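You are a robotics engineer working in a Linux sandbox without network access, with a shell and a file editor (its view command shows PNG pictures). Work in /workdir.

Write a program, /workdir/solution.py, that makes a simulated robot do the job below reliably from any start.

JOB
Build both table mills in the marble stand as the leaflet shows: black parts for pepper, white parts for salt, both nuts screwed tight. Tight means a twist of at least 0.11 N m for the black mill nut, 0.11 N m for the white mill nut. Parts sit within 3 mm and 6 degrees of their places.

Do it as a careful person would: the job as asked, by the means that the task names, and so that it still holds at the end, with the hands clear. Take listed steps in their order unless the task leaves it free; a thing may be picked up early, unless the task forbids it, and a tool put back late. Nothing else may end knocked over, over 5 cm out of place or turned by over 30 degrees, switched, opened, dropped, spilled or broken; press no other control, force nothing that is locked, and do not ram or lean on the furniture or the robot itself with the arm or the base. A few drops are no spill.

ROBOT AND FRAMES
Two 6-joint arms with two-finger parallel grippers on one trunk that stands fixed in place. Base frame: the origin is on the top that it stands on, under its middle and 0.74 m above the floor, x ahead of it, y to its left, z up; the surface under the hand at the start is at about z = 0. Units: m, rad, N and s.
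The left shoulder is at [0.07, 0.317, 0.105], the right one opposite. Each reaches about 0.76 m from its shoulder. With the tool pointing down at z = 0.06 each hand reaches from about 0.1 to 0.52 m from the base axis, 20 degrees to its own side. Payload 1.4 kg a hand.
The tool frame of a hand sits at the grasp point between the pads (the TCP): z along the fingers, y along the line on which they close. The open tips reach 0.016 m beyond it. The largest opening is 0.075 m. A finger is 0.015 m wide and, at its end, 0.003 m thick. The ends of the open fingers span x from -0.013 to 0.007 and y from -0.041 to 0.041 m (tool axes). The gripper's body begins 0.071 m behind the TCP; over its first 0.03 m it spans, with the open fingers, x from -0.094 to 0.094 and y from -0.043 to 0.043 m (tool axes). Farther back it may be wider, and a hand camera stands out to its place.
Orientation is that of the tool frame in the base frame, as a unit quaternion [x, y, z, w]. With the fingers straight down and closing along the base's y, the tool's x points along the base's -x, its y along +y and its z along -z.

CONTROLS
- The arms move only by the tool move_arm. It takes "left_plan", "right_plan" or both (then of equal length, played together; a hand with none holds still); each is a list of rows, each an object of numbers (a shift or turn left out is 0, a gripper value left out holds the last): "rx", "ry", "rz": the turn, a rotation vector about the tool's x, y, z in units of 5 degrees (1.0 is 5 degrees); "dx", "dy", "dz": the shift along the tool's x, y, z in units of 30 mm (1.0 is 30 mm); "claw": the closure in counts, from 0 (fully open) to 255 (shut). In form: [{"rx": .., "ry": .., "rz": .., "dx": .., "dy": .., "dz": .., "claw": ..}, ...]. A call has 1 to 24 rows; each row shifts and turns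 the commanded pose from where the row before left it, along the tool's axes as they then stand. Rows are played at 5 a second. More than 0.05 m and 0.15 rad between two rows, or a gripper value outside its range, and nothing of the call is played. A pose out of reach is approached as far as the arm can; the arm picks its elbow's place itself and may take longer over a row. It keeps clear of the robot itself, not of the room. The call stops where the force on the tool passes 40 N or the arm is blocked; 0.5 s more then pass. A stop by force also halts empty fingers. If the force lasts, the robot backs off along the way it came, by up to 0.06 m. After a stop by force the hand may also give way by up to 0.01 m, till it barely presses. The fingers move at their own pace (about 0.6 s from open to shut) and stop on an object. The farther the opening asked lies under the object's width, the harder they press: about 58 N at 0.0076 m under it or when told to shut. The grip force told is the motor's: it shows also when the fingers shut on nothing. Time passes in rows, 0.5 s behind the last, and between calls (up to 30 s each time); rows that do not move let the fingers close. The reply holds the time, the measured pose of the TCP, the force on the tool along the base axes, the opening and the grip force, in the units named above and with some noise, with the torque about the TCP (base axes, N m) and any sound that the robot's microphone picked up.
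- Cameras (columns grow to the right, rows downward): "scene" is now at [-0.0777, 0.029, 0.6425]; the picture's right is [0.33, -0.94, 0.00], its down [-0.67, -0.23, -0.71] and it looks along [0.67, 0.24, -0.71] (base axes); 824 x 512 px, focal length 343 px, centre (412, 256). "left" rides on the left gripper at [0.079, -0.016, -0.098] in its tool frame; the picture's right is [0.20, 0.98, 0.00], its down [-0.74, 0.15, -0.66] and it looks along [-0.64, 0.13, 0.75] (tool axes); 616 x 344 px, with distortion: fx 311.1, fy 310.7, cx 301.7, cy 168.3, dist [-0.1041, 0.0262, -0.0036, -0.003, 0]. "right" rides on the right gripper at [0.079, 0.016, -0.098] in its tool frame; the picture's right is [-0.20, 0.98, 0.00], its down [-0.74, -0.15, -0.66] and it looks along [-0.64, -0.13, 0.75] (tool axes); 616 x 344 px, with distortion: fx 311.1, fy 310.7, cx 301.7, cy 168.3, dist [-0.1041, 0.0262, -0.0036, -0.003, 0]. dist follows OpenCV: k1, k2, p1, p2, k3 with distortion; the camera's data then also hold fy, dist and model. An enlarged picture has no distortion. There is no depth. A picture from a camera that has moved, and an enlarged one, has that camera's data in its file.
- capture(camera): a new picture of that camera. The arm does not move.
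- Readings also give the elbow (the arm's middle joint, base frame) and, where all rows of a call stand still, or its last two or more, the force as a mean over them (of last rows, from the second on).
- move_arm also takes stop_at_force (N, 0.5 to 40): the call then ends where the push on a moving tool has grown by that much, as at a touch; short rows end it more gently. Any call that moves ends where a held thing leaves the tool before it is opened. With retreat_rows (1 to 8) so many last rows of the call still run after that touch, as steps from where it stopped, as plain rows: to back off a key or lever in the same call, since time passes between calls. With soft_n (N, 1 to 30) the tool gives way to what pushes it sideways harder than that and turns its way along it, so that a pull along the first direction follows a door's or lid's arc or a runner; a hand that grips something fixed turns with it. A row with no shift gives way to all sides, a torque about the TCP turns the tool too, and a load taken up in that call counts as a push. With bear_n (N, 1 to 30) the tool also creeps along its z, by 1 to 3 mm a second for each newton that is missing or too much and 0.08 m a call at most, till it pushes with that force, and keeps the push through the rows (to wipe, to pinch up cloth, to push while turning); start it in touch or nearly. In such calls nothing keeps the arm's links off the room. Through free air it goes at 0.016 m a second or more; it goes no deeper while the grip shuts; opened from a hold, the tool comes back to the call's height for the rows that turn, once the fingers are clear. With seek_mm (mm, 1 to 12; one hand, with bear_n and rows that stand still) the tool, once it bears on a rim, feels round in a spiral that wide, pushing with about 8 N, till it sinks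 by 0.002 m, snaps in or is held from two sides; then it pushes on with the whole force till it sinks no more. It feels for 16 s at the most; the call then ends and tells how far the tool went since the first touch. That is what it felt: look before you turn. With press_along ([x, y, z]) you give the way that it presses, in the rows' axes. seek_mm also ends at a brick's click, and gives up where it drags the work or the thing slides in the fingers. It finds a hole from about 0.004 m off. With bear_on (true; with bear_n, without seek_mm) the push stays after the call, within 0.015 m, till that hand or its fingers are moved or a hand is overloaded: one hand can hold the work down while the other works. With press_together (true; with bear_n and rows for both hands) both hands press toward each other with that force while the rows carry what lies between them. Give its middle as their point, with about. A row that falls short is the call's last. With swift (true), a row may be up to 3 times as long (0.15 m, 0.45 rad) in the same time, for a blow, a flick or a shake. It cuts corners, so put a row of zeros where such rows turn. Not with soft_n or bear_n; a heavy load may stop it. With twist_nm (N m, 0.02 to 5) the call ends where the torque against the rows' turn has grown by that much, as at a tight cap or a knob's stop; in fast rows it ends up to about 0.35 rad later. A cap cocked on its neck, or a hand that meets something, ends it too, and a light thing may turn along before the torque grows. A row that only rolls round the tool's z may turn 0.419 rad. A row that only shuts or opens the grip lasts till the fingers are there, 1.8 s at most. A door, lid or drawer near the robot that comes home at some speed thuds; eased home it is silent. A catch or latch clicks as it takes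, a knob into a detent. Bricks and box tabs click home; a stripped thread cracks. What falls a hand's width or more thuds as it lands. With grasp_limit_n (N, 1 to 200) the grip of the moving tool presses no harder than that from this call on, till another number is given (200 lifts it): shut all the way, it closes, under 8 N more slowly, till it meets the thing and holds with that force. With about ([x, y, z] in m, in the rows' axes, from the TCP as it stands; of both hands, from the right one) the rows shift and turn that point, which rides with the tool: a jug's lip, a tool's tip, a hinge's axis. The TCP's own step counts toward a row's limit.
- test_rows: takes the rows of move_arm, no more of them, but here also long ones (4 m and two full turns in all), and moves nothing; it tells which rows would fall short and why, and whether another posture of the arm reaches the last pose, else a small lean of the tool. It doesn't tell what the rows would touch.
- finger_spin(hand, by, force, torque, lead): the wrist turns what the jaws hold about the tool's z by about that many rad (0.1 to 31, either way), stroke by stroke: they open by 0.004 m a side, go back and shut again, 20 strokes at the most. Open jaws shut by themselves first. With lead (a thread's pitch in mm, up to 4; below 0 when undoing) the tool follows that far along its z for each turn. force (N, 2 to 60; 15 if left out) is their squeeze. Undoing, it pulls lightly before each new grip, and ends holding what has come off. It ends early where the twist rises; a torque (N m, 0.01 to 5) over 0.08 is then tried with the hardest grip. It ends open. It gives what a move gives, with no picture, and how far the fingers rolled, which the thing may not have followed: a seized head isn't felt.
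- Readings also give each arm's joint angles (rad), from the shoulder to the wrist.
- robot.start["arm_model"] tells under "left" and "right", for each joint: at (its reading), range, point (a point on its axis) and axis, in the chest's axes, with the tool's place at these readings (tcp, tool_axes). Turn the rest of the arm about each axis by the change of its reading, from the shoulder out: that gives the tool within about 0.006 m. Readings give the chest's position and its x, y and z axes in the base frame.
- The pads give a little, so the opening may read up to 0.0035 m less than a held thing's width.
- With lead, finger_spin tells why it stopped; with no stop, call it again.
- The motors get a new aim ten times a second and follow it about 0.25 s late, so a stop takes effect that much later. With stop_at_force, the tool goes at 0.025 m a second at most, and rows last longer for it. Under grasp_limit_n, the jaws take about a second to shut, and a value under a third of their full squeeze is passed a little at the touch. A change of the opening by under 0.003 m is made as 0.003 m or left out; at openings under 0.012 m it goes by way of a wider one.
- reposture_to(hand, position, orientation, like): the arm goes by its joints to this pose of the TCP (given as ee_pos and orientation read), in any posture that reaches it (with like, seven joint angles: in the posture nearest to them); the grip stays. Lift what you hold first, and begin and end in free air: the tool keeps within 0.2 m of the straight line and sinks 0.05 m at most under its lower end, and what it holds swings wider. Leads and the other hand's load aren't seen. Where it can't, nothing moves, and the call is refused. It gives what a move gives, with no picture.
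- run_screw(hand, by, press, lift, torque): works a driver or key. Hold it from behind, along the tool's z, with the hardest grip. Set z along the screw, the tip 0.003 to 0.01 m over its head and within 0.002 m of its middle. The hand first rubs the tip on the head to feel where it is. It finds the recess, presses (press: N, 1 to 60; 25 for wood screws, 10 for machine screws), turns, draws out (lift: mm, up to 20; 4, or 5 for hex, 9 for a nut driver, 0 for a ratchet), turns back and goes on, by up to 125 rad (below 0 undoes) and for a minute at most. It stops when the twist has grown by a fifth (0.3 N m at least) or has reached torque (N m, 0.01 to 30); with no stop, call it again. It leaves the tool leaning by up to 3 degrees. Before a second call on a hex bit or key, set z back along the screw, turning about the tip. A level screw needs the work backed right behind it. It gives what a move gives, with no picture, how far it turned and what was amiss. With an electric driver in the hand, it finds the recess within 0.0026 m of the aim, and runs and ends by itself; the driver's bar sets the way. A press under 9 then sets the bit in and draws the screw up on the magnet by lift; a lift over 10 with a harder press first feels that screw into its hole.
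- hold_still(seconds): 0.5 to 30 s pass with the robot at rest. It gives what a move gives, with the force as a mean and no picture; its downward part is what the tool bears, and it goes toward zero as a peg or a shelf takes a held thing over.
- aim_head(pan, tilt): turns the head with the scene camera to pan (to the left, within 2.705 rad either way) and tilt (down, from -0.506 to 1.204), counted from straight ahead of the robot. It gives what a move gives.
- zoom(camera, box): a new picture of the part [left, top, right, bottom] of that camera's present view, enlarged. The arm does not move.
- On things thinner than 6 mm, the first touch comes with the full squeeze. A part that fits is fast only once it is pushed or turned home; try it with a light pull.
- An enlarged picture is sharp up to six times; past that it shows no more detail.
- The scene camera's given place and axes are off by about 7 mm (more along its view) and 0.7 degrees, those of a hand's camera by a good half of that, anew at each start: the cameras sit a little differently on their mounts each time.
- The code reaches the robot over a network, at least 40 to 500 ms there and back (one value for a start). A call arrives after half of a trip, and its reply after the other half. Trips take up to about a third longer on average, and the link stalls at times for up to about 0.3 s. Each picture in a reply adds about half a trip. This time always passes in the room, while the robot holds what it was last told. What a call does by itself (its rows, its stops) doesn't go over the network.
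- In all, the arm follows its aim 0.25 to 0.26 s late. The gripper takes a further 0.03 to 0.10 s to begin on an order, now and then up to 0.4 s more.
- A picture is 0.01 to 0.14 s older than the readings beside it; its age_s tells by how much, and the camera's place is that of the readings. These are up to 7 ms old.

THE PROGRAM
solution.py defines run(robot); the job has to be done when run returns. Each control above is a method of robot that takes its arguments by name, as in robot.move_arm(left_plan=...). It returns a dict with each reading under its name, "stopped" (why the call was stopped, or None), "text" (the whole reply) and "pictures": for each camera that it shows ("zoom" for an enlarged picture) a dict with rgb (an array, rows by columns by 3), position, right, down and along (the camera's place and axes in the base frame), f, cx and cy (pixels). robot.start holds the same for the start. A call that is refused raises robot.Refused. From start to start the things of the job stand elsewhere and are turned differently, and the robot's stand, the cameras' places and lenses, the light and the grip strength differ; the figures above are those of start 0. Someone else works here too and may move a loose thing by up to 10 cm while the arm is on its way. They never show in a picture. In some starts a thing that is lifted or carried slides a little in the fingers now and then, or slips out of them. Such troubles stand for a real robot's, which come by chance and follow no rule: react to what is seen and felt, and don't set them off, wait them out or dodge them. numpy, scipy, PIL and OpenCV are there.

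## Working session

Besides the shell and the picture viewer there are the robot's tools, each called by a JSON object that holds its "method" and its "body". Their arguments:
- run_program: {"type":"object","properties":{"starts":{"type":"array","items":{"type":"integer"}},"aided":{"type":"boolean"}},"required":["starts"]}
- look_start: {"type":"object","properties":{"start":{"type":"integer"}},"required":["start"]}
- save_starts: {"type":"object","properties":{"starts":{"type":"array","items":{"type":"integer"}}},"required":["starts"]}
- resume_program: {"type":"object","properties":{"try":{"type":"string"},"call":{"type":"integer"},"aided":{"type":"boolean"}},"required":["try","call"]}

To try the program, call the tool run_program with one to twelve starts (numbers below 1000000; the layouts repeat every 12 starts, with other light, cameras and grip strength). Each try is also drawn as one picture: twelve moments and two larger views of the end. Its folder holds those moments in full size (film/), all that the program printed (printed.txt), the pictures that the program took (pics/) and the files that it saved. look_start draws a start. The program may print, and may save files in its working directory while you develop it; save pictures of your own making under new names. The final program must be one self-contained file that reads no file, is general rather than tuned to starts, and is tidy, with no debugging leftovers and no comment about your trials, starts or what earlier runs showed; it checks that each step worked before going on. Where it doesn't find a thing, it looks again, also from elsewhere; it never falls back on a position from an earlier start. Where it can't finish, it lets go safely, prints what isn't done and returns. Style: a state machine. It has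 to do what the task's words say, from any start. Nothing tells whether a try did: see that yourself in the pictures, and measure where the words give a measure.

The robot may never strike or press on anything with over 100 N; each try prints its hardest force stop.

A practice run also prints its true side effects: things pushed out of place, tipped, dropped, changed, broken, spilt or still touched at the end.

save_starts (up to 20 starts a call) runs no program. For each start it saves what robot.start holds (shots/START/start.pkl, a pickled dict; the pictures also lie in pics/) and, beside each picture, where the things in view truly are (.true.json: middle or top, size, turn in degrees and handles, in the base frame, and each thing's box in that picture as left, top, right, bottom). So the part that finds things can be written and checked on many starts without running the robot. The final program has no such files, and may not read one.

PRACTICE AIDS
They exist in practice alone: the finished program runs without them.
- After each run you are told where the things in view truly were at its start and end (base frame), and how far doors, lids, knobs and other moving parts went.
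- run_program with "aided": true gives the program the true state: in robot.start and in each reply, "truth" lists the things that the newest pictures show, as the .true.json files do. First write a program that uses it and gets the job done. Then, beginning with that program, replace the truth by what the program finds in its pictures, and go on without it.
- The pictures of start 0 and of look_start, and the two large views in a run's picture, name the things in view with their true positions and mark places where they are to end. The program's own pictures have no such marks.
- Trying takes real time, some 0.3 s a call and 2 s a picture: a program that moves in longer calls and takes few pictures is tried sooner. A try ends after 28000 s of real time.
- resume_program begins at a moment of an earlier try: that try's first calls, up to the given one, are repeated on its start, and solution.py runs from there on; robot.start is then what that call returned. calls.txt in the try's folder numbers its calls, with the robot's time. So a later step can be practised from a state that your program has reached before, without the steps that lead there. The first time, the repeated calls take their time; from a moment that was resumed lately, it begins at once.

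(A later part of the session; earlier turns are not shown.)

```bash
cd /workdir; cut -c1-230 runs/016_start0/printed.txt
```

```text
[2 t0 cpu0] WAKE
[15 t16 cpu1] SURVEY
    stand [371.5  290.58] -86.0 lack [] clutter 11 crs0.79 crs0.79 jaw0.87 cob0.87 nuw0.95 cow0.89 nub0.85 riw0.94 rib0.91 sps0.81 sps0.76 jab0.71
[50 t16 cpu15] PICK right black jar [ 526.34 -118.84   74.  ]  lean 0.5
    recog 53 jar+1.0:0.76/0.83 jar+1.0:0.76/0.83 pale 0.37 off [-10.36  -3.32  -9.55]
      look 55 0.79 [ 29.58  -1.04 117.53]
      look 57 0.79 [32.64  0.88 94.33]
      look 59 0.76 [34.54 -0.36 82.72]
      grip 62 [34.54 -0.   82.72] -> [33.45 -0.64 82.82] [-0.48  0.   -0.88] w 0.0503 0.7
[62 t49 cpu16] DELIVER
      stop 65 stopped in row 15 (right hand): the force on the tool changed by as mu [-0.3 -0.7 -1.8] [0.06 0.   0.  ]
[67 t60 cpu16] SURVEY
    stand [371.49 290.59] -86.0 lack [] clutter 11 jab0.86 crs0.80 jaw0.86 crs0.80 cob0.87 cow0.89 nuw0.95 nub0.85 riw0.94 rib0.91 sps0.76 sps0.76
[93 t64 cpu24] PICK left black jar [195.7   16.13  74.  ]  lean 0.5
    recog 96 jar+1.0:0.73/0.80 jar+1.0:0.73/0.80 pale 0.32 off [ 3.87  5.27 -4.09]
      look 98 0.73 [ 32.17   3.77 117.05]
      look 100 0.73 [34.51 -0.58 93.83]
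      look 102 0.72 [34.45 -1.1  82.6 ]
      grip 105 [34.45  0.   82.6 ] -> [33.48 -0.11 81.25] [-0.47 -0.   -0.88] w 0.0504 0.57
[105 t89 cpu25] DELIVER
      grip 108 [33.48 -0.11 81.25] -> [34.99 -0.1  81.17] [-0.48  0.   -0.88] w 0.0504 0.7
      114 G [-3.02 -0.37 41.89] 1.5 true [-3.14 -0.42 41.    2.  ]  r[-2.99 -1.33 40.79]0.92/0.68 s[-2.43  0.77 40.59]0.96/0.55
      grip 116 [34.99 -0.1  81.17] -> [35.22  0.02 80.9 ] [-0.48  0.   -0.88] w 0.0504 0.68
      118 G [-1.89  1.79 23.74] 2.1 true [-2.14  1.58 24.    2.  ]  r[-2.19 -0.07 24.84]0.74/0.68 s[-2.    1.8  24.27]0.94/0.58
      grip 120 [35.22  0.02 80.9 ] -> [35.5  -0.25 80.7 ] [-0.48  0.   -0.88] w 0.0504 0.69
      122 G [ 0.56  1.15 21.56] 0.7 true [-0.14  0.58 22.    1.  ]  r[ 0.12 -0.86 22.98]0.93/0.70 s[ 0.29  0.88 22.43]0.93/0.59
      grip 124 [35.5  -0.25 80.7 ] -> [35.98 -0.27 80.61] [-0.49  0.   -0.87] w 0.0504 0.67
      126 G [0.6  1.63 1.14] 0.7 true [-0.14  0.58  0.    0.  ]  r[0.96 4.   0.02]0.86/0.72 s[0.39 1.27 0.62]0.94/0.53
      130 G [0.45 0.76 0.72] 0.9 true [-0.14 -0.42  0.    0.  ]  r[0.57 0.87 0.81]0.90/0.73 s[0.19 0.52 0.5 ]0.93/0.73
the black jar is in the pepper mill
[133 t121 cpu29] PICK left white jar [336.98  74.09  74.  ]  lean 0.55
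    recog 136 jar+1.0:0.78/0.85 jar+1.0:0.78/0.85 pale 1.73 off [ 1.17  4.04 -4.77]
      look 138 0.79 [ 37.22   1.74 116.11]
      look 140 0.81 [38.53 -0.54 90.58]
      look 142 0.79 [38.37 -0.72 80.28]
      grip 145 [38.37 -0.   80.28] -> [37.82  0.09 80.61] [-0.52 -0.   -0.85] w 0.0502 0.72
[145 t135 cpu31] DELIVER
      grip 148 [37.82  0.09 80.61] -> [38.08 -0.36 80.3 ] [-0.52  0.01 -0.85] w 0.0502 0.76
      154 G [-4.37 -0.29 44.56] 2.2 true [-4.82 -0.69 42.    2.  ]  r[-4.12  1.87 43.33]0.95/0.75 s[-4.38 -0.26 43.88]0.70/0.63
      grip 156 [38.08 -0.36 80.3 ] -> [38.55  0.01 80.34] [-0.52  0.   -0.85] w 0.0502 0.75
      158 G [ 0.81  0.68 23.03] 1.6 true [ 0.18  0.31 23.    2.  ]  r[ 0.48 -1.63 24.28]0.94/0.82 s[ 1.08  0.96 23.89]0.64/0.63
      grip 160 [38.55  0.01 80.34] -> [38.47 -0.34 80.15] [-0.53  0.01 -0.85] w 0.0502 0.76
      162 G [ 1.26  0.28 22.55] 1.3 true [ 1.18  0.31 23.    1.  ]  r[ 0.95 -2.28 23.85]0.92/0.83 s[ 1.63  0.5  23.49]0.66/0.64
      grip 164 [38.47 -0.34 80.15] -> [38.59 -0.5  80.04] [-0.53  0.   -0.85] w 0.0502 0.75
      166 G [ 0.56 -0.15 21.63] 1.1 true [ 0.18 -0.69 22.    1.  ]  r[ 0.26 -2.61 23.02]0.92/0.82 s[ 0.86  0.03 22.63]0.68/0.62
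      grip 168 [38.59 -0.5  80.04] -> [38.28 -0.32 79.72] [-0.52  0.   -0.85] w 0.0502 0.74
      170 G [-1.11  0.21 18.76] 0.7 true [-1.82  0.31 19.    1.  ]  r[-1.36 -2.11 20.08]0.92/0.86 s[-0.79  0.35 19.75]0.67/0.62
      grip 172 [38.28 -0.32 79.72] -> [49.58 -0.94 71.55] [-0.68  0.02 -0.74] w 0.05 0.85
      174 G [ 8.73 -1.21  4.53] 7.9 true [ 9.18 -0.69  5.    8.  ]  r[ 8.53 -3.41  5.92]0.84/0.81 s nopart
      grip 176 [49.58 -0.94 71.55] -> [49.36 -1.21 71.82] [-0.67  0.01 -0.74] w 0.05 0.85
      178 G [-0.09  0.01  1.77] 2.5 true [0.18 0.31 0.   1.  ]  r[0.08 1.21 1.29]0.87/0.82 s nopart
      182 G [-1.24 -0.04  1.34] 0.3 true [-0.82  1.31  0.    0.  ]  r[-1.3   0.19  1.14]0.86/0.83 s nopart
the white jar is in the salt mill
[185 t169 cpu35] PICK left steel spring [138.66 457.72   8.  ]  lean 0.35
    recog 189 spring+1.0:0.79/0.75 spring+1.0:0.76/0.69 spring+0.0:0.61/0.54 spring+0.0:0.45/0.37 pale 1.0 off [-3.61 -4.94  1.76]
      look 191 0.76 [-0.5  -4.71 64.21]
      look 193 0.71 [ 2.61 -0.43 38.32]
      look 195 0.73 [ 0.43  0.15 26.14]
      look 197 0.70 [ 1.59 -1.66 26.22]
      look 199 0.73 [ 1.59 -0.69 25.65]
      grip 202 [ 1.59  0.   25.65] -> [ 2.35  0.15 26.24] [-0.34  0.   -0.94] w 0.0117 0.64
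[202 t188 cpu36] DELIVER
      no mill in right 209
      209 G [  1.77   3.53 178.37] 5.6 true [  0.   3. 178.   2.   0.]  l[  1.77   3.53 178.37]0.70/0.64
      214 G [ -2.07  -1.76 158.14] 2.1 true [ -4.  -2. 158.   3.   0.]  l[ -2.07  -1.76 158.14]0.69/0.56 r nopart
      217 G [  0.12  -1.19 156.58] 1.7 true [ -2.  -1. 157.   4.   0.]  l[  0.12  -1.19 156.58]0.70/0.66 r nopart
      220 G [ -0.11  -0.32 152.72] 0.6 true [ -2.   0. 153.   5.   0.]  l[ -0.11  -0.32 152.72]0.70/0.58 r nopart
      223 G [ 1.91  0.14 99.24] 0.3 true [  0.   0. 101.   5.   0.]  l[ 1.91  0.14 99.24]0.73/0.63 r nopart
      227 G [-0.56  0.17 96.03] 0.4 true [ 0.  1. 96.  0.  0.]  l[ 0.33  0.46 95.23]0.71/0.71 r[-0.53  0.46 95.87]0.75/0.66
the steel spring is in the pepper mill
[230 t220 cpu39] PICK left steel spring [492.35 375.54   8.  ]  lean 0.35
    recog 233 spring+1.0:0.78/0.73 spring+1.0:0.71/0.66 spring+0.0:0.71/0.65 spring+0.0:0.55/0.48 pale 1.35 off [-6.35 -3.38 -5.51]
      look 235 0.79 [-0.34  0.22 62.82]
      look 237 0.71 [-0.21  0.68 37.59]
      look 239 0.71 [ 1.22  0.3  25.74]
      grip 242 [ 1.22  0.   25.74] -> [ 1.3   0.03 27.07] [-0.35  0.01 -0.94] w 0.0118 0.71
[242 t234 cpu40] DELIVER
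      249 G [  1.99  -1.54 177.46] 1.4 true [ -3.  -1. 179.   3.   0.]  l[  1.99  -1.54 177.46]0.76/0.82 r nopart
      252 G [ -3.86  -0.68 161.35] 0.9 true [ -5.   0. 161.   3.   0.]  l[  0.63  -0.65 158.12]0.79/0.68 r[ -4.2   -0.44 161.21]0.91/0.50 h0.66[  0.19  -0.53 156.65]
      255 G [ -0.42   0.08 155.75] 0.9 true [ -1.   0. 155.   3.   0.]  l[ -1.38   0.06 156.91]0.63/0.72 r[ -0.78  -0.18 155.27]0.91/0.62 h0.73[  2.97  -0.32 151.05]
      258 G [ 0.38 -0.38 97.39] 0.6 true [ 0.  0. 98.  3.  0.]  l[ 3.82 -0.3  95.34]0.79/0.53 r[-0.09 -0.56 96.98]0.78/0.53 h0.58[ 4.58 -0.69 94.01]
      262 G [ 0.4   0.35 95.48] 0.7 true [ 1.  0. 96.  0.  0.]  l[ 0.37  0.4  95.73]0.85/0.61 r[ 0.32  0.41 95.3 ]0.79/0.55
the steel spring is in the salt mill
[265 t266 cpu43] PICK left black ring [353.26 467.69  12.  ]  lean 0.35
    recog 269 ring+1.0:0.87/0.93 ring+1.0:0.87/0.93 nut+1.0:0.36/0.32 cone+1.0:0.33/0.29 pale 0.14 off [-4.87 -1.54 -5.12]
      look 271 0.89 [ 1.34 -3.13 61.02]
      look 273 0.88 [ 1.4  -0.07 39.97]
      look 275 0.90 [ 1.74 -0.88 26.4 ]
      grip 278 [ 1.74  0.   26.4 ] -> [ 2.3  -0.05 24.94] [-0.34  0.   -0.94] w 0.0324 0.8
[278 t281 cpu43] DELIVER
      no mill in right 285
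      285 G [  1.19   1.67 179.02] 2.2 true [  1.   2. 178.   2.   0.]  l[  1.19   1.67 179.02]0.69/0.72
      290 G [ -2.04  -0.71 156.85] 0.7 true [ -2.   0. 157.   1.   0.]  l[ -2.11  -0.85 157.32]0.72/0.71 r[ -2.99  -2.37 156.64]0.94/0.78 h0.46[ -2.21  -0.93 152.44]
      293 G [ -0.58   1.03 115.42] 0.7 true [  0.   1. 115.   1.   0.]  l[ -0.37   1.13 115.27]0.68/0.69 r[ -1.14  -0.4  115.67]0.74/0.74 h0.46[ -0.61   0.5  111.3 ]
      296 G [  0.72   1.22 114.8 ] 0.6 true [  1.   2. 115.   1.   0.]  l[  0.72   1.25 114.81]0.67/0.67 r[  0.11  -0.38 115.1 ]0.74/0.74 h0.46[  0.34   0.55 110.32]
      299 G [ -0.67   0.7  108.14] 0.6 true [  0.   1. 108.   1.   0.]  l[ -1.3    0.52 108.65]0.67/0.61 r[ -1.22  -0.95 108.64]0.74/0.70 h0.46[ -1.04  -0.55 104.2 ]
      302 G [ -0.69   0.07 108.05] 0.5 true [  0.   1. 108.   1.   0.]  l[ -1.08  -0.01 108.2 ]0.69/0.68 r[ -0.97  -1.09 108.54]0.75/0.69 h0.45[ -1.22  -0.79 104.35]
      305 G [  0.21   0.18 108.04] 0.5 true [  1.   1. 108.   1.   0.]  l[ -0.34   0.04 108.34]0.67/0.63 r[ -0.2   -1.22 108.53]0.76/0.71 h0.45[ -0.23  -0.86 104.42]
      308 G [-0.31  0.22 96.31] 0.2 true [ 0.  1. 96.  1.  0.]  l[-0.71  0.11 96.59]0.72/0.58 r[-0.95 -1.36 96.64]0.71/0.56 h0.48[-0.94 -0.78 92.89]
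      312 G [-0.47 -0.02 96.14] 0.3 true [ 0.  0. 96.  0.  0.]  l[-0.61 -0.02 96.11]0.81/0.71 r[-0.3   0.09 96.21]0.70/0.84
the black ring is in the pepper mill
[315 t318 cpu48] PICK left white ring [580.26 470.43  12.  ]  lean 0.65
    recog 318 ring+1.0:0.95/1.01 ring+1.0:0.95/1.01 nut-1.0:0.50/0.49 nut+1.0:0.48/0.46 pale 2.06 off [-6.5  -7.67 -5.38]
      look 320 0.93 [ 4.48  0.35 59.81]
      look 322 0.88 [ 2.53  1.27 36.71]
      look 324 0.81 [ 5.54 -0.34 26.11]
      grip 327 [ 5.54  0.   26.11] -> [ 5.33 -0.35 24.64] [-0.61  0.   -0.8 ] w 0.0318 0.72
[327 t332 cpu49] DELIVER
      334 G [  0.16  -3.56 172.91] 2.2 true [  1.  -4. 172.   2.   0.]  l[ -6.49  -3.34 175.64]0.76/0.68 r[  0.18  -3.67 172.57]0.84/0.81 h0.41[ -6.49  -3.34 175.64]
      337 G [ -0.66  -0.54 158.93] 1.1 true [  0.  -1. 159.   1.   0.]  l[ -1.9   -0.52 159.6 ]0.76/0.77 r[ -0.73  -0.78 158.72]0.94/0.82 h0.48[ -1.09  -0.39 158.13]
      340 G [  0.49   0.45 156.06] 0.9 true [  1.   0. 156.   1.   0.]  l[ -1.16   0.47 156.79]0.76/0.75 r[  0.46   0.38 155.86]0.95/0.78 h0.46[  0.21   0.56 155.17]
      343 G [ -0.07   2.71 114.75] 0.3 true [  0.   2. 115.   0.   0.]  l[ -0.82   2.74 115.06]0.73/0.76 r[ -0.12   1.86 114.87]0.72/0.90 h0.57[ -0.11   2.59 113.8 ]
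      346 G [ -0.31   0.41 113.68] 0.4 true [  0.   0. 113.   0.   0.]  l[ -1.13   0.44 113.97]0.73/0.78 r[ -0.35  -0.46 113.82]0.78/0.90 h0.50[ -0.13   0.34 113.05]
      349 G [ -0.22  -0.21 110.84] 0.5 true [  0.  -1. 111.   0.   0.]  l[ -0.98  -0.17 111.15]0.77/0.78 r[ -0.26  -1.03 110.96]0.82/0.89 h0.52[ -0.1  -0.4 109.6]
      352 G [ 0.74 -0.64 96.41] 0.4 true [ 1.  0. 96.  0.  0.]  l[ 0.82 -0.63 96.39]0.76/0.69 r[ 0.72 -0.88 96.45]0.78/0.87 h0.61[ 0.51 -0.75 95.96]
      356 G [ 0.49 -0.28 95.86] 0.2 true [ 0. -1. 96.  0.  0.]  l[ 1.25 -0.38 95.3 ]0.73/0.74 r[ 0.61 -0.47 96.17]0.80/0.93
the white ring is in the salt mill
[359 t368 cpu54] PICK left black cone [282.42 471.14  10.  ]  lean 0.35
    recog 363 cone+1.0:0.79/0.80 cone+1.0:0.78/0.79 nut-1.0:0.62/0.63 nut+1.0:0.59/0.59 pale 0.17 off [-6.09 -3.77 -1.89]
      look 365 0.76 [ 0.34 -2.34 61.27]
      look 367 0.73 [ 2.33 -0.58 38.51]
      look 369 0.74 [ 1.13 -0.69 25.55]
      grip 372 [ 1.13  0.   25.55] -> [-0.81 -0.28 25.12] [-0.34 -0.01 -0.94] w 0.0208 0.76
[372 t383 cpu55] DELIVER
      no mill in right 379
      379 G [ -0.43   0.22 178.95] 1.9 true [  3.   1. 176.   2.   0.]  l[ -0.43   0.22 178.95]0.68/0.77
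      384 G [  1.54   0.81 156.51] 1.4 true [  3.   1. 155.   1.   0.]  l[  0.43   0.48 157.92]0.74/0.77 r[  0.79   1.5  155.14]0.87/0.56 h0.60[ -4.87   1.88 153.63]
      387 G [  0.35  -0.17 155.27] 1.1 true [  2.   0. 154.   1.   0.]  l[ -0.15  -0.38 156.27]0.74/0.77 r[ -0.54   0.77 153.68]0.88/0.51 h0.60[ -5.72   1.08 152.16]
      390 G [  0.07  -0.69 115.38] 0.2 true [  1.   1. 115.   1.   0.]  l nopart r[ -0.28  -1.93 115.69]0.74/0.58 h0.60[ -0.5   -0.26 115.48]
      394 G [  0.19   0.46 112.33] 1.0 true [  1.   1. 112.   0.   0.]  l[ -1.16   0.31 113.4 ]0.75/0.58 r[  0.34   0.21 112.48]0.74/0.59
the black cone is in the pepper mill
[397 t413 cpu58] PICK left white cone [424.2  441.52  10.  ]  lean 0.35
    recog 400 cone+1.0:0.76/0.77 cone+1.0:0.75/0.76 nut-1.0:0.58/0.58 nut+1.0:0.58/0.57 pale 1.95 off [-8.47 -1.26  0.42]
      look 402 0.70 [ 1.39  2.31 61.24]
      look 404 0.65 [ 1.86 -0.45 39.24]
      look 406 0.68 [ 0.72  1.11 27.53]
      look 408 0.69 [ 1.2  -0.47 24.49]
      look 410 0.69 [ 1.23  0.76 24.95]
      grip 413 [ 1.23  0.   24.95] -> [ 1.43 -0.89 25.07] [-0.34  0.01 -0.94] w 0.0211 0.67
[413 t429 cpu60] DELIVER
      no mill in right 420
      420 G [  2.05  -0.58 179.58] 0.6 true [  5.  -1. 176.   2.   0.]  l[  2.05  -0.58 179.58]0.73/0.75
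      425 G [  0.48  -0.1  153.97] 1.3 true [  0.  -1. 154.   2.   0.]  l[ -2.2    0.19 156.65]0.70/0.75 r[  0.07  -0.4  153.47]0.87/0.70 h0.77[ -2.1   -0.01 154.34]
      428 G [  1.13   1.08 155.73] 1.6 true [  1.   0. 156.   1.   0.]  l[ -0.61   1.25 156.97]0.77/0.74 r[  1.14   0.91 155.75]0.88/0.68 h0.63[ -0.62   1.21 156.76]
      431 G [ -0.53  -0.12 154.59] 1.4 true [  0.  -1. 155.   0.   0.]  l[ -2.39   0.08 155.68]0.76/0.75 r[ -0.34  -0.52 154.94]0.88/0.63 h0.52[ -1.37  -0.1  156.29]
      stop 432 stopped in row 10 (left hand): the force on the tool changed by as muc [-1.4  0.1  0.5] [-0.03 -0.02  0.04]
      434 G [ -1.71  -0.37 139.97] 1.1 true [ -1.  -1. 140.   0.   0.]  l[ -2.82  -0.25 140.64]0.77/0.72 r[ -1.58  -0.52 140.07]0.77/0.48 h0.52[ -2.47  -0.24 141.51]
      stop 435 stopped in row 4 (left hand): the force on the tool changed by as much [-2.   1.1  1.1] [-0.04 -0.04  0.04]
      437 G [ -1.42  -0.45 139.99] 1.1 true [ -1.  -1. 140.   0.   0.]  l[ -2.67  -0.32 140.86]0.78/0.71 r[ -1.33  -0.55 140.06]0.81/0.52 h0.54[ -1.88  -0.49 141.29]
      stop 438 stopped in row 3 (left hand): the force on the tool changed by as much [-1.8 -0.2  0.5] [-0.02 -0.03 -0.03]
      440 G [ -0.96  -0.55 139.89] 0.7 true [  0.  -1. 140.   0.   0.]  l[ -2.62  -0.38 140.98]0.77/0.75 r[ -0.84  -0.73 139.93]0.80/0.48 h0.52[ -1.95  -0.51 141.28]
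      stop 441 stopped in row 4 (left hand): the force on the tool changed by as much [-1.5 -0.7  0.8] [ 0.01  0.   -0.03]
      443 G [ -1.    -0.56 139.95] 1.3 true [  0.  -1. 140.   0.   0.]  l[ -2.58  -0.4  141.04]0.78/0.74 r[ -0.89  -0.68 140.02]0.82/0.53 h0.52[ -1.94  -0.46 141.6 ]
      stop 444 stopped in row 4 (left hand): the force on the tool changed by as much [-1.1  0.   0.2] [-0.01 -0.03 -0.01]
      446 G [ -0.72  -0.67 139.91] 0.9 true [  0.  -1. 140.   0.   0.]  l[ -2.55  -0.48 141.07]0.76/0.75 r[ -0.59  -1.01 140.06]0.84/0.50 h0.52[ -1.64  -0.68 141.42]
      stop 447 stopped in row 4 (left hand): the force on the tool changed by as much [-2.4  0.3  1.7] [-0.01 -0.05  0.01]
      449 G [ -0.64  -0.66 140.  ] 0.3 true [  0.  -1. 140.   0.   0.]  l[ -2.34  -0.49 141.13]0.77/0.74 r[ -0.56  -0.97 140.09]0.84/0.51 h0.51[ -1.51  -0.64 141.64]
      stop 450 stopped in row 4 (left hand): the force on the tool changed by as much [-1.6 -0.8  1. ] [ 0.04 -0.02 -0.03]
      452 G [ -0.79  -0.66 140.  ] 1.0 true [  0.  -1. 140.   0.   0.]  l[ -2.38  -0.51 141.09]0.77/0.75 r[ -0.68  -0.8  140.1 ]0.85/0.58 h0.53[ -1.78  -0.64 141.49]
deliver: the cone does not go down into the salt mill
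[452 t460 cpu65] RECOVER
[453 t462 cpu65] SURVEY
    stand [371.35 290.49] -86.0 lack [('cone', 'white')] clutter 10 crs0.84 crs0.80 nuw0.93 nub0.83
[469 t467 cpu69] DELIVER
< truncated lines 166-199 >
... look 562 0.83 [ 7.49 -0.09 39.03]
      grip 565 [ 7.49  0.   39.03] -> [ 9.77 -0.91 37.01] [-0.4   0.   -0.92] w 0.0524 0.84
[565 t572 cpu79] DELIVER
      no mill in right 572
      572 G [ -0.95  -4.56 182.14] 0.6 true [  2.  -3. 177.   2.   0.]  l[ -0.95  -4.56 182.14]0.68/0.82
      577 G [  1.85   2.05 155.09] 0.6 true [  1.   3. 154.   1.   0.]  l[ -1.53   2.07 157.15]0.71/0.81 r[  1.54   2.58 153.85]0.62/0.81 h0.82[  1.07   1.95 153.52]
      580 G [ -1.3    2.64 116.55] 0.6 true [ -2.   3. 117.   2.   0.]  l[ -1.56   2.64 116.65]0.69/0.81 r[ -1.25   2.78 116.64]0.77/0.73 h0.71[ -0.7    2.45 116.51]
      583 G [  0.28   0.34 115.53] 0.9 true [  0.   0. 116.   2.   0.]  l[  0.1    0.34 115.54]0.69/0.82 r[  0.29   0.14 115.67]0.75/0.73 h0.73[  0.92   0.12 115.18]
      586 G [  0.53  -0.41 112.49] 1.2 true [  0.   0. 113.   2.   0.]  l[  0.53  -0.42 112.49]0.73/0.80 r[  0.51  -0.47 112.51]0.75/0.74 h0.72[  1.09  -0.58 112.34]
      stop 587 stopped in row 7 (left hand): the force on the tool changed by as much [-2.1  0.4 -1.1] [ 0.   -0.06  0.01]
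      589 G [  0.18  -0.39 100.32] 2.4 true [  1.  -1. 101.   3.   0.]  l[ 1.96 -0.52 99.13]0.80/0.78 r[  0.39  -0.24 100.91]0.81/0.80 h0.74[  1.22  -0.12 100.84]
      592 G [-0.36  0.04 90.34] 0.3 true [-1. -1. 90.  1.  0.]  l[-0.01  0.01 90.17]0.89/0.81 r[-0.38 -0.03 90.36]0.82/0.79 h0.70[ 0.02 -0.   90.33]
      596 G [-0.25 -0.37 90.31] 0.2 true [-1. -1. 90.  0.  0.]  l[-0.53 -0.37 90.61]0.71/0.82 r[-0.29 -0.37 90.28]0.84/0.84
the steel crown is in the salt mill
[599 t607 cpu83] PICK left black nut [477.7  513.24   8.5 ]  lean 0.35
    recog 603 nut+1.0:0.76/0.77 nut+1.0:0.76/0.77 nut-0.0:0.55/0.54 nut-1.0:0.52/0.51 pale 0.22 off [-6.29 -4.15 -3.29]
      look 605 0.69 [-1.83 -3.56 54.45]
      look 607 0.66 [ 0.22 -0.9  32.2 ]
      look 609 0.66 [ 0.39 -0.33 20.36]
      grip 612 [ 0.39  0.   20.36] -> [-0.8   0.03 20.55] [-0.34 -0.01 -0.94] w 0.025 0.74
[612 t623 cpu84] DELIVER
      619 G [  3.25   0.34 176.11] 2.9 true [  3.    1.  176.5   3.    0. ]  l[  2.97  -0.03 176.49]0.76/0.71 r[  2.96  -0.62 176.26]0.88/0.76 h0.79[  3.06  -0.3  176.59]
      622 G [ -3.75   0.09 159.27] 0.4 true [ -4.    1.  159.5   0.    0. ]  l[ -3.59   0.42 159.02]0.71/0.72 r[ -3.87  -0.3  159.4 ]0.78/0.82 h0.73[ -3.25   0.26 160.1 ]
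      625 G [  0.05  -0.5  157.23] 0.3 true [  0.    0.  157.5   0.    0. ]  l[  0.35  -0.04 156.86]0.75/0.67 r[ -0.26  -1.03 157.37]0.77/0.82 h0.80[  0.45  -0.26 157.42]
      628 G [  0.13  -0.62 153.77] 0.5 true [  0.    0.  153.5   0.    0. ]  l[  0.64   0.15 153.11]0.73/0.69 r[ -0.25  -1.2  153.96]0.78/0.81 h0.83[  0.56  -0.04 153.42]
      631 G [  0.11  -0.54 151.92] 0.7 true [  0.    0.  151.5   0.    0. ]  l[  0.69   0.23 151.25]0.77/0.68 r[ -0.37  -1.15 152.11]0.79/0.81 h0.84[  0.54   0.06 151.42]
      634 G [  0.3   -0.09 145.95] 0.5 true [  0.    0.  146.5   0.    0. ]  l[  0.67   0.42 145.52]0.78/0.64 r[ -0.15  -0.86 146.18]0.76/0.81 h0.80[  0.44   0.3  145.9 ]
      638 G [  0.3   -0.21 145.77] 0.3 true [  1.    0.  145.5   1.    1. ]  l[  1.24  -0.72 145.16]0.74/0.78 r[  0.09  -0.38 145.66]0.80/0.82 h0.56[  2.05  -1.46 143.12]
      stop 639 stopped in row 3 (left hand): the force on the tool changed by as much [-1.7 -0.7 -0.5] [-0.11 -0.02 -0.01]
      643 G [  0.14  -0.08 145.85] 0.6 true [  0.    0.  145.5   0.    0. ]  l[ -0.01   0.04 146.16]0.66/0.79 r[  0.15  -0.31 145.71]0.75/0.74
the black nut is in the pepper mill
[644 t655 cpu88] SCREW
      647 G [  0.23  -0.14 145.64] 0.3 true [  0.    0.  145.5   0.    0. ]  l[  0.52   0.1  145.29]0.85/0.76
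      649 G [  0.22  -0.12 145.53] 0.4 true [  0.    0.  145.5   0.    0. ]  l[  0.42   0.04 145.37]0.77/0.71
      651 G [  0.22  -0.12 145.52] 0.4 true [  0.    0.  145.5   0.    0. ]  l[  0.37  -0.05 145.43]0.77/0.71
    stroke 653 145.52 False False [-2.2 -1.5  4.5] [ 0.01 -0.05  0.05]
      656 G [  0.16  -0.1  145.48] 0.4 true [  0.    0.  145.5   0.    0. ]  l[  0.3    0.01 145.37]0.78/0.71
      658 G [  0.17  -0.12 145.59] 0.5 true [  0.    0.  145.5   0.    0. ]  l[  0.16  -0.23 145.66]0.78/0.72
      660 G [  0.17  -0.1  145.47] 0.6 true [  0.    0.  145.5   0.    0. ]  l[  0.23  -0.11 145.46]0.77/0.70
    stroke 662 145.47 False False [-1.5  0.   2.4] [ 0.02 -0.08  0.02]
      665 G [  0.04  -0.   145.25] 0.5 true [  0.    0.  145.5   0.    0. ]  l[ -0.03  -0.09 145.34]0.75/0.73
      667 G [  0.02   0.01 145.24] 0.5 true [  0.    0.  145.5   0.    0. ]  l[  0.12   0.19 145.1 ]0.77/0.71
    stroke 669 145.24 False False [-0.6  0.9  6.5] [-0.08  0.    0.05]
      672 G [ -0.01   0.03 145.05] 0.6 true [  0.    0.  144.5   0.    0. ]  l[  0.03   0.15 144.98]0.78/0.70
      674 G [ -0.02   0.03 145.09] 0.5 true [  0.    0.  144.5   0.    0. ]  l[  0.05   0.18 144.99]0.78/0.72
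    stroke 676 145.09 False False [-1.1 -0.3  5.6] [ 0.04  0.02 -0.01]
      679 G [  0.12  -0.05 144.79] 0.6 true [  0.    0.  144.5   0.    0. ]  l[  0.22   0.06 144.7 ]0.77/0.70
      681 G [  0.11  -0.04 144.82] 0.7 true [  0.    0.  144.5   0.    0. ]  l[  0.22   0.1  144.7 ]0.78/0.70
    stroke 683 144.82 False False [-1.2 -0.2  4.2] [-0.13  0.06  0.01]
      686 G [  0.12  -0.05 144.61] 0.4 true [  0.    0.  144.5   0.    0. ]  l[  0.18  -0.02 144.58]0.78/0.70
      688 G [  0.13  -0.04 144.59] 0.5 true [  0.    0.  144.5   0.    0. ]  l[  0.31   0.17 144.42]0.77/0.69
      690 G [  0.13  -0.04 144.58] 0.6 true [  0.    0.  144.5   0.    0. ]  l[  0.32   0.18 144.39]0.78/0.70
    stroke 692 144.58 False False [-1.7  0.   3.4] [-0.07 -0.05  0.07]
      695 G [  0.06  -0.01 144.44] 0.4 true [  0.    0.  144.5   0.    0. ]  l[  0.07   0.   144.45]0.76/0.70
      697 G [  0.06  -0.01 144.49] 0.6 true [  0.    0.  144.5   0.    0. ]  l[  0.27   0.29 144.25]0.75/0.71
      699 G [  0.09  -0.02 144.31] 0.3 true [  0.    0.  144.5   0.    0. ]  l[  0.22   0.13 144.19]0.78/0.69
      701 G [  0.09  -0.03 144.45] 0.5 true [  0.    0.  144.5   0.    0. ]  l[  0.18   0.08 144.37]0.75/0.70
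    stroke 704 144.45 False False [ 1.5 -0.5  7.4] [-0.04  0.12  0.02]
      707 G [  0.07  -0.03 144.21] 0.3 true [  0.    0.  143.5   0.    0. ]  l[  0.08  -0.06 144.23]0.77/0.71
      709 G [  0.06  -0.02 144.2 ] 0.5 true [  0.    0.  143.5   0.    0. ]  l[  0.11   0.05 144.15]0.77/0.70
    stroke 711 144.2 False False [-1.7 -0.1  3.9] [-0.04  0.01  0.03]
      714 G [ -0.03   0.04 143.99] 0.4 true [  0.    0.  143.5   0.    0. ]  l[ -0.14  -0.04 144.09]0.76/0.71
      716 G [ -0.03   0.04 143.99] 0.2 true [  0.    0.  143.5   0.    0. ]  l[ -0.04   0.06 144.  ]0.76/0.70
    stroke 718 143.99 False False [-0.6 -0.2  4.6] [-0.08 -0.05  0.  ]
      721 G [ -0.     0.02 143.71] 0.2 true [  0.    0.  143.5   0.    0. ]  l[ -0.05  -0.02 143.76]0.78/0.70
      723 G [  0.03   0.01 143.71] 0.2 true [  0.    0.  143.5   0.    0. ]  l[  0.06   0.03 143.7 ]0.75/0.70
    stroke 725 143.71 False False [-1.8 -0.1  4.5] [0.04 0.03 0.01]
      728 G [ -0.02   0.06 143.48] 0.4 true [  0.    0.  143.5   0.    0. ]  l[ -0.01   0.11 143.47]0.75/0.71
      730 G [ -0.04   0.07 143.44] 0.3 true [  0.    0.  143.5   0.    0. ]  l[  0.03   0.2  143.36]0.77/0.69
    stroke 732 143.44 False False [0.5 1.2 5.8] [ 0.01 -0.05  0.02]
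      735 G [ -0.07   0.07 143.25] 0.2 true [  0.    0.  142.5   0.    0. ]  l[ -0.04   0.16 143.2 ]0.76/0.69
      737 G [ -0.05   0.07 143.16] 0.2 true [  0.    0.  142.5   0.    0. ]  l[ -0.     0.18 143.1 ]0.75/0.68
    stroke 739 143.16 False False [-1.7  0.4  4.6] [-0.07  0.15  0.02]
      742 G [  0.05  -0.01 142.95] 0.2 true [  0.    0.  142.5   0.    0. ]  l[  0.12   0.06 142.9 ]0.77/0.70
      744 G [  0.05  -0.01 143.06] 0.1 true [  0.    0.  142.5   0.    0. ]  l[  0.18   0.14 142.93]0.73/0.71
      746 G [  0.07   0.   142.9 ] 0.3 true [  0.    0.  142.5   0.    0. ]  l[  0.17   0.11 142.82]0.77/0.71
    stroke 748 142.9 False False [-1.8 -0.6  3. ] [ 0.01 -0.07 -0.02]
      751 G [  0.05   0.02 142.74] 0.3 true [  0.    0.  142.5   0.    0. ]  l[  0.28   0.29 142.51]0.78/0.69
      753 G [  0.     0.03 142.78] 0.3 true [  0.    0.  142.5   0.    0. ]  l[  0.06   0.09 142.74]0.75/0.70
    stroke 755 142.78 False False [-1.6 -1.1  4.1] [ 0.06 -0.06  0.02]
      758 G [  0.01   0.03 142.47] 0.2 true [  0.    0.  142.5   0.    0. ]  l[  0.12   0.2  142.35]0.78/0.71
      760 G [  0.03   0.03 142.49] 0.2 true [  0.    0.  142.5   0.    0. ]  l[  0.23   0.31 142.26]0.75/0.70
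    stroke 762 142.49 False False [-1.8 -1.   4.4] [-0.12  0.05  0.05]
      765 G [  0.12  -0.06 142.24] 0.2 true [  0.    0.  141.5   0.    0. ]  l[  0.28   0.09 142.11]0.76/0.73
      767 G [  0.1   -0.02 142.2 ] 0.2 true [  0.    0.  141.5   0.    0. ]  l[  0.38   0.3  141.93]0.74/0.71
    stroke 769 142.21 False False [-2.5 -0.4  4. ] [ 0.03 -0.08  0.01]
      772 G [  0.07  -0.02 141.8 ] 0.3 true [  0.    0.  141.5   0.    0. ]  l[  0.18   0.07 141.72]0.77/0.71
    stroke 774 141.8 False False [-2.1 -0.5  3.7] [-0.01 -0.11  0.01]
      777 G [ -0.48   0.31 141.11] 0.1 true [  0.    0.  141.5   0.    0. ]  l[ -0.95  -0.01 141.48]0.76/0.73
      779 G [ -0.47   0.31 141.15] 0.1 true [  0.    0.  141.5   0.    0. ]  l[ -0.99  -0.07 141.57]0.77/0.71
    stroke 781 141.15 False False [-0.7 -1.1  5.6] [0.07 0.02 0.04]
      no mill in left 784
screw: the nut is not seen at the pepper mill
[784 t875 cpu94] RECOVER
[785 t877 cpu94] SURVEY
    stand [371.44 290.66] -86.0 lack [] clutter 11 nuw0.95
[799 t880 cpu97] SCREW
      802 G [ -0.06  -0.01 141.27] 0.1 true [  0.    0.  141.5   0.    0. ]  l[ -0.35  -0.37 141.72]0.85/0.82
      804 G [ -0.01   0.03 141.28] 0.3 true [  0.    0.  141.5   0.    0. ]  l[ -0.09  -0.03 141.36]0.79/0.74
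      806 G [ -0.01   0.05 141.36] 0.3 true [  0.    0.  141.5   0.    0. ]  l[ -0.02   0.08 141.36]0.75/0.74
      808 G [  0.     0.04 141.34] 0.5 true [  0.    0.  141.5   0.    0. ]  l[ -0.     0.09 141.33]0.76/0.72
    stroke 811 141.34 False False [-2.5  0.   4.5] [-0.1   0.02  0.01]
      814 G [ -0.07   0.08 140.89] 0.3 true [  0.    0.  140.5   0.    0. ]  l[ -0.27  -0.09 141.07]0.78/0.75
      816 G [ -0.06   0.04 140.87] 0.3 true [  0.    0.  140.5   0.    0. ]  l[ -0.32  -0.24 141.14]0.76/0.72
    stroke 818 140.87 False False [-1.7 -0.3  5.2] [0.01 0.02 0.06]
      821 G [ -0.47   0.34 140.36] 0.2 true [  0.    0.  140.5   0.    0. ]  l[ -1.1   -0.14 140.89]0.77/0.74
      823 G [ -0.47   0.33 140.34] 0.1 true [  0.    0.  140.5   0.    0. ]  l[ -1.02  -0.06 140.8 ]0.78/0.73
    stroke 825 140.34 True False [-2.6 -0.6 11.2] [-0.02 -0.03  0.01]
      828 G [  0.16   0.09 140.8 ] 1.1 true [  6.   -1.  140.5   5.    5. ]  l[  1.63   1.59 139.62]0.61/0.72
      830 G [  0.17   0.11 141.  ] 1.2 true [ 10.   -2.  139.5   8.    8. ]  l[  1.64   1.65 139.81]0.66/0.75
      832 G [ -0.42   0.32 140.46] 0.3 true [  7.   -6.  139.5   7.    7. ]  l[ -1.    -0.03 140.91]0.74/0.76
      834 G [ -0.4    0.36 140.86] 0.3 true [  8.   -8.  139.5   9.    9. ]  l[ -0.62   0.43 140.93]0.75/0.73
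   ! 837 ['left hand out of reach, approached as far as the arm can: row 15 (row 15: joint 4 at its end (1 is at the shoulder); short by 0.0 m and 0.017 rad)']
    stroke 837 140.86 False False [-1.2  0.9  5.3] [ 0.19 -0.11  0.  ]
      no mill in left 840
screw: the nut is not seen at the pepper mill
[840 t944 cpu100] RECOVER
[841 t946 cpu100] SURVEY
    stand [371.53 290.61] -86.0 lack [] clutter 11 nuw0.95
[855 t949 cpu103] SCREW
      858 G [ -0.05  -0.08 139.48] 0.1 true [  0.    0.  140.5   0.    0. ]  l[ -0.77  -1.02 140.68]0.85/0.81
      860 G [ -0.02   0.01 139.78] 0.3 true [  0.    0.  140.5   0.    0. ]  l[ -0.45  -0.49 140.24]0.77/0.77
      862 G [ -0.2    0.14 139.77] 0.3 true [  0.    0.  140.5   0.    0. ]  l[ -0.68  -0.39 140.29]0.78/0.76
    stroke 864 139.77 True False [-3.2 -0.7 10.8] [-0.12 -0.02 -0.02]
      867 G [ -0.57   0.46 140.46] 0.1 true [  0.    0.  140.5   0.    0. ]  l[ -0.71   0.67 140.42]0.77/0.77
      869 G [ -0.56   0.44 140.49] 0.2 true [  0.    0.  140.5   0.    0. ]  l[ -0.68   0.67 140.42]0.79/0.77
      871 G [ -0.56   0.43 140.48] 0.1 true [  0.    0.  140.5   0.    0. ]  l[ -0.64   0.71 140.36]0.78/0.77
    stroke 873 140.48 True False [-2.8 -0.1 10.9] [-0.15 -0.05  0.02]
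      876 G [  0.4   -0.17 141.01] 1.5 true [  7.   -2.  139.5   5.    5. ]  l[  2.17   1.46 139.59]0.61/0.76
      878 G [  0.3   -0.01 140.71] 1.5 true [ 11.   -2.  139.5   8.    8. ]  l[  2.12   1.82 139.26]0.65/0.75
      880 G [ -0.4    0.35 140.  ] 0.4 true [  9.   -5.  139.5   8.    8. ]  l[ -0.82   0.16 140.29]0.77/0.77
      882 G [ -0.43   0.4  139.99] 0.2 true [ 11.   -6.  139.5  10.   10. ]  l[ -0.85   0.25 140.25]0.76/0.79
    stroke 885 139.99 True False [-1.5  1.  14. ] [0.17 0.04 0.16]
      no mill in left 888
screw: the nut is not seen at the pepper mill
[888 t1001 cpu106] RECOVER
[889 t1003 cpu106] SURVEY
[901 t1006 cpu108] END
Traceback (most recent call last):
  File "solution.py", line 5, in run
    try: mill.run(robot)
         ~~~~~~~~^^^^^^^
  File "/workdir/dev/mill.py", line 2089, in run
    Job(robot).run()
    ~~~~~~~~~~~~~~^^
  File "/workdir/dev/mill.py", line 1979, in run
    state = state()
  File "/workdir/dev/dbg.py", line 39, in new
    def new(self,*a,**k): return f(old,self,*a,**k)
                                 ~^^^^^^^^^^^^^^^^^
  File "/workdir/dev/dbg.py", line 46, in _
    r=old(self)
  File "/workdir/dev/mill.py", line 1993, in survey
    self.scout.survey()
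    ~~~~~~~~~~~~~~~~~^^
  File "/workdir/dev/mill.py", line 1452, in survey
    found = survey.run(less(world.wanted(), kept + [arm.load for arm in self.crew.arms if arm.load]))
  File "/workdir/dev/mill.py", line 1254, in run
    spot.try_out(self.camera, kinds, False, self.screens, self.slack)
    ~~~~~~~~~~~~^^^^^^^^^^^^^^^^^^^^^^^^^^^^^^^^^^^^^^^^^^^^^^^^^^^^^
  File "/workdir/dev/mill.py", line 1190, in try_out
    self.view = self.view or camera.look(self.top.on_plane(self.cell, self.floor + 0.5 * reach), reach)
                             ~~~~~~~~~~~^^^^^^^^^^^^^^^^^^^^^^^^^^^^^^^^^^^^^^^^^^^^^^^^^^^^^^^^^^^^^^^
  File "/workdir/dev/mill.py", line 676, in look
    return self.enlarge((low + high) / 2, (self.whole.size / (high - low)).min())
           ~~~~~~~~~~~~^^^^^^^^^^^^^^^^^^^^^^^^^^^^^^^^^^^^^^^^^^^^^^^^^^^^^^^^^^
  File "/workdir/dev/mill.py", line 695, in enlarge
    view = super().enlarge(pixel, times)
  File "/workdir/dev/mill.py", line 665, in enlarge
    return View(self.link.call("zoom", camera=self.name, box=box)["pictures"]["zoom"])
                ~~~~~~~~~~~~~~^^^^^^^^^^^^^^^^^^^^^^^^^^^^^^^^^^^
  File "/workdir/dev/dbg.py", line 14, in call
    if NC[0]>OPT.get('cap',1e9): raise RuntimeError('cap')
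                                 ^^^^^^^^^^^^^^^^^^^^^^^^^
RuntimeError: cap
```

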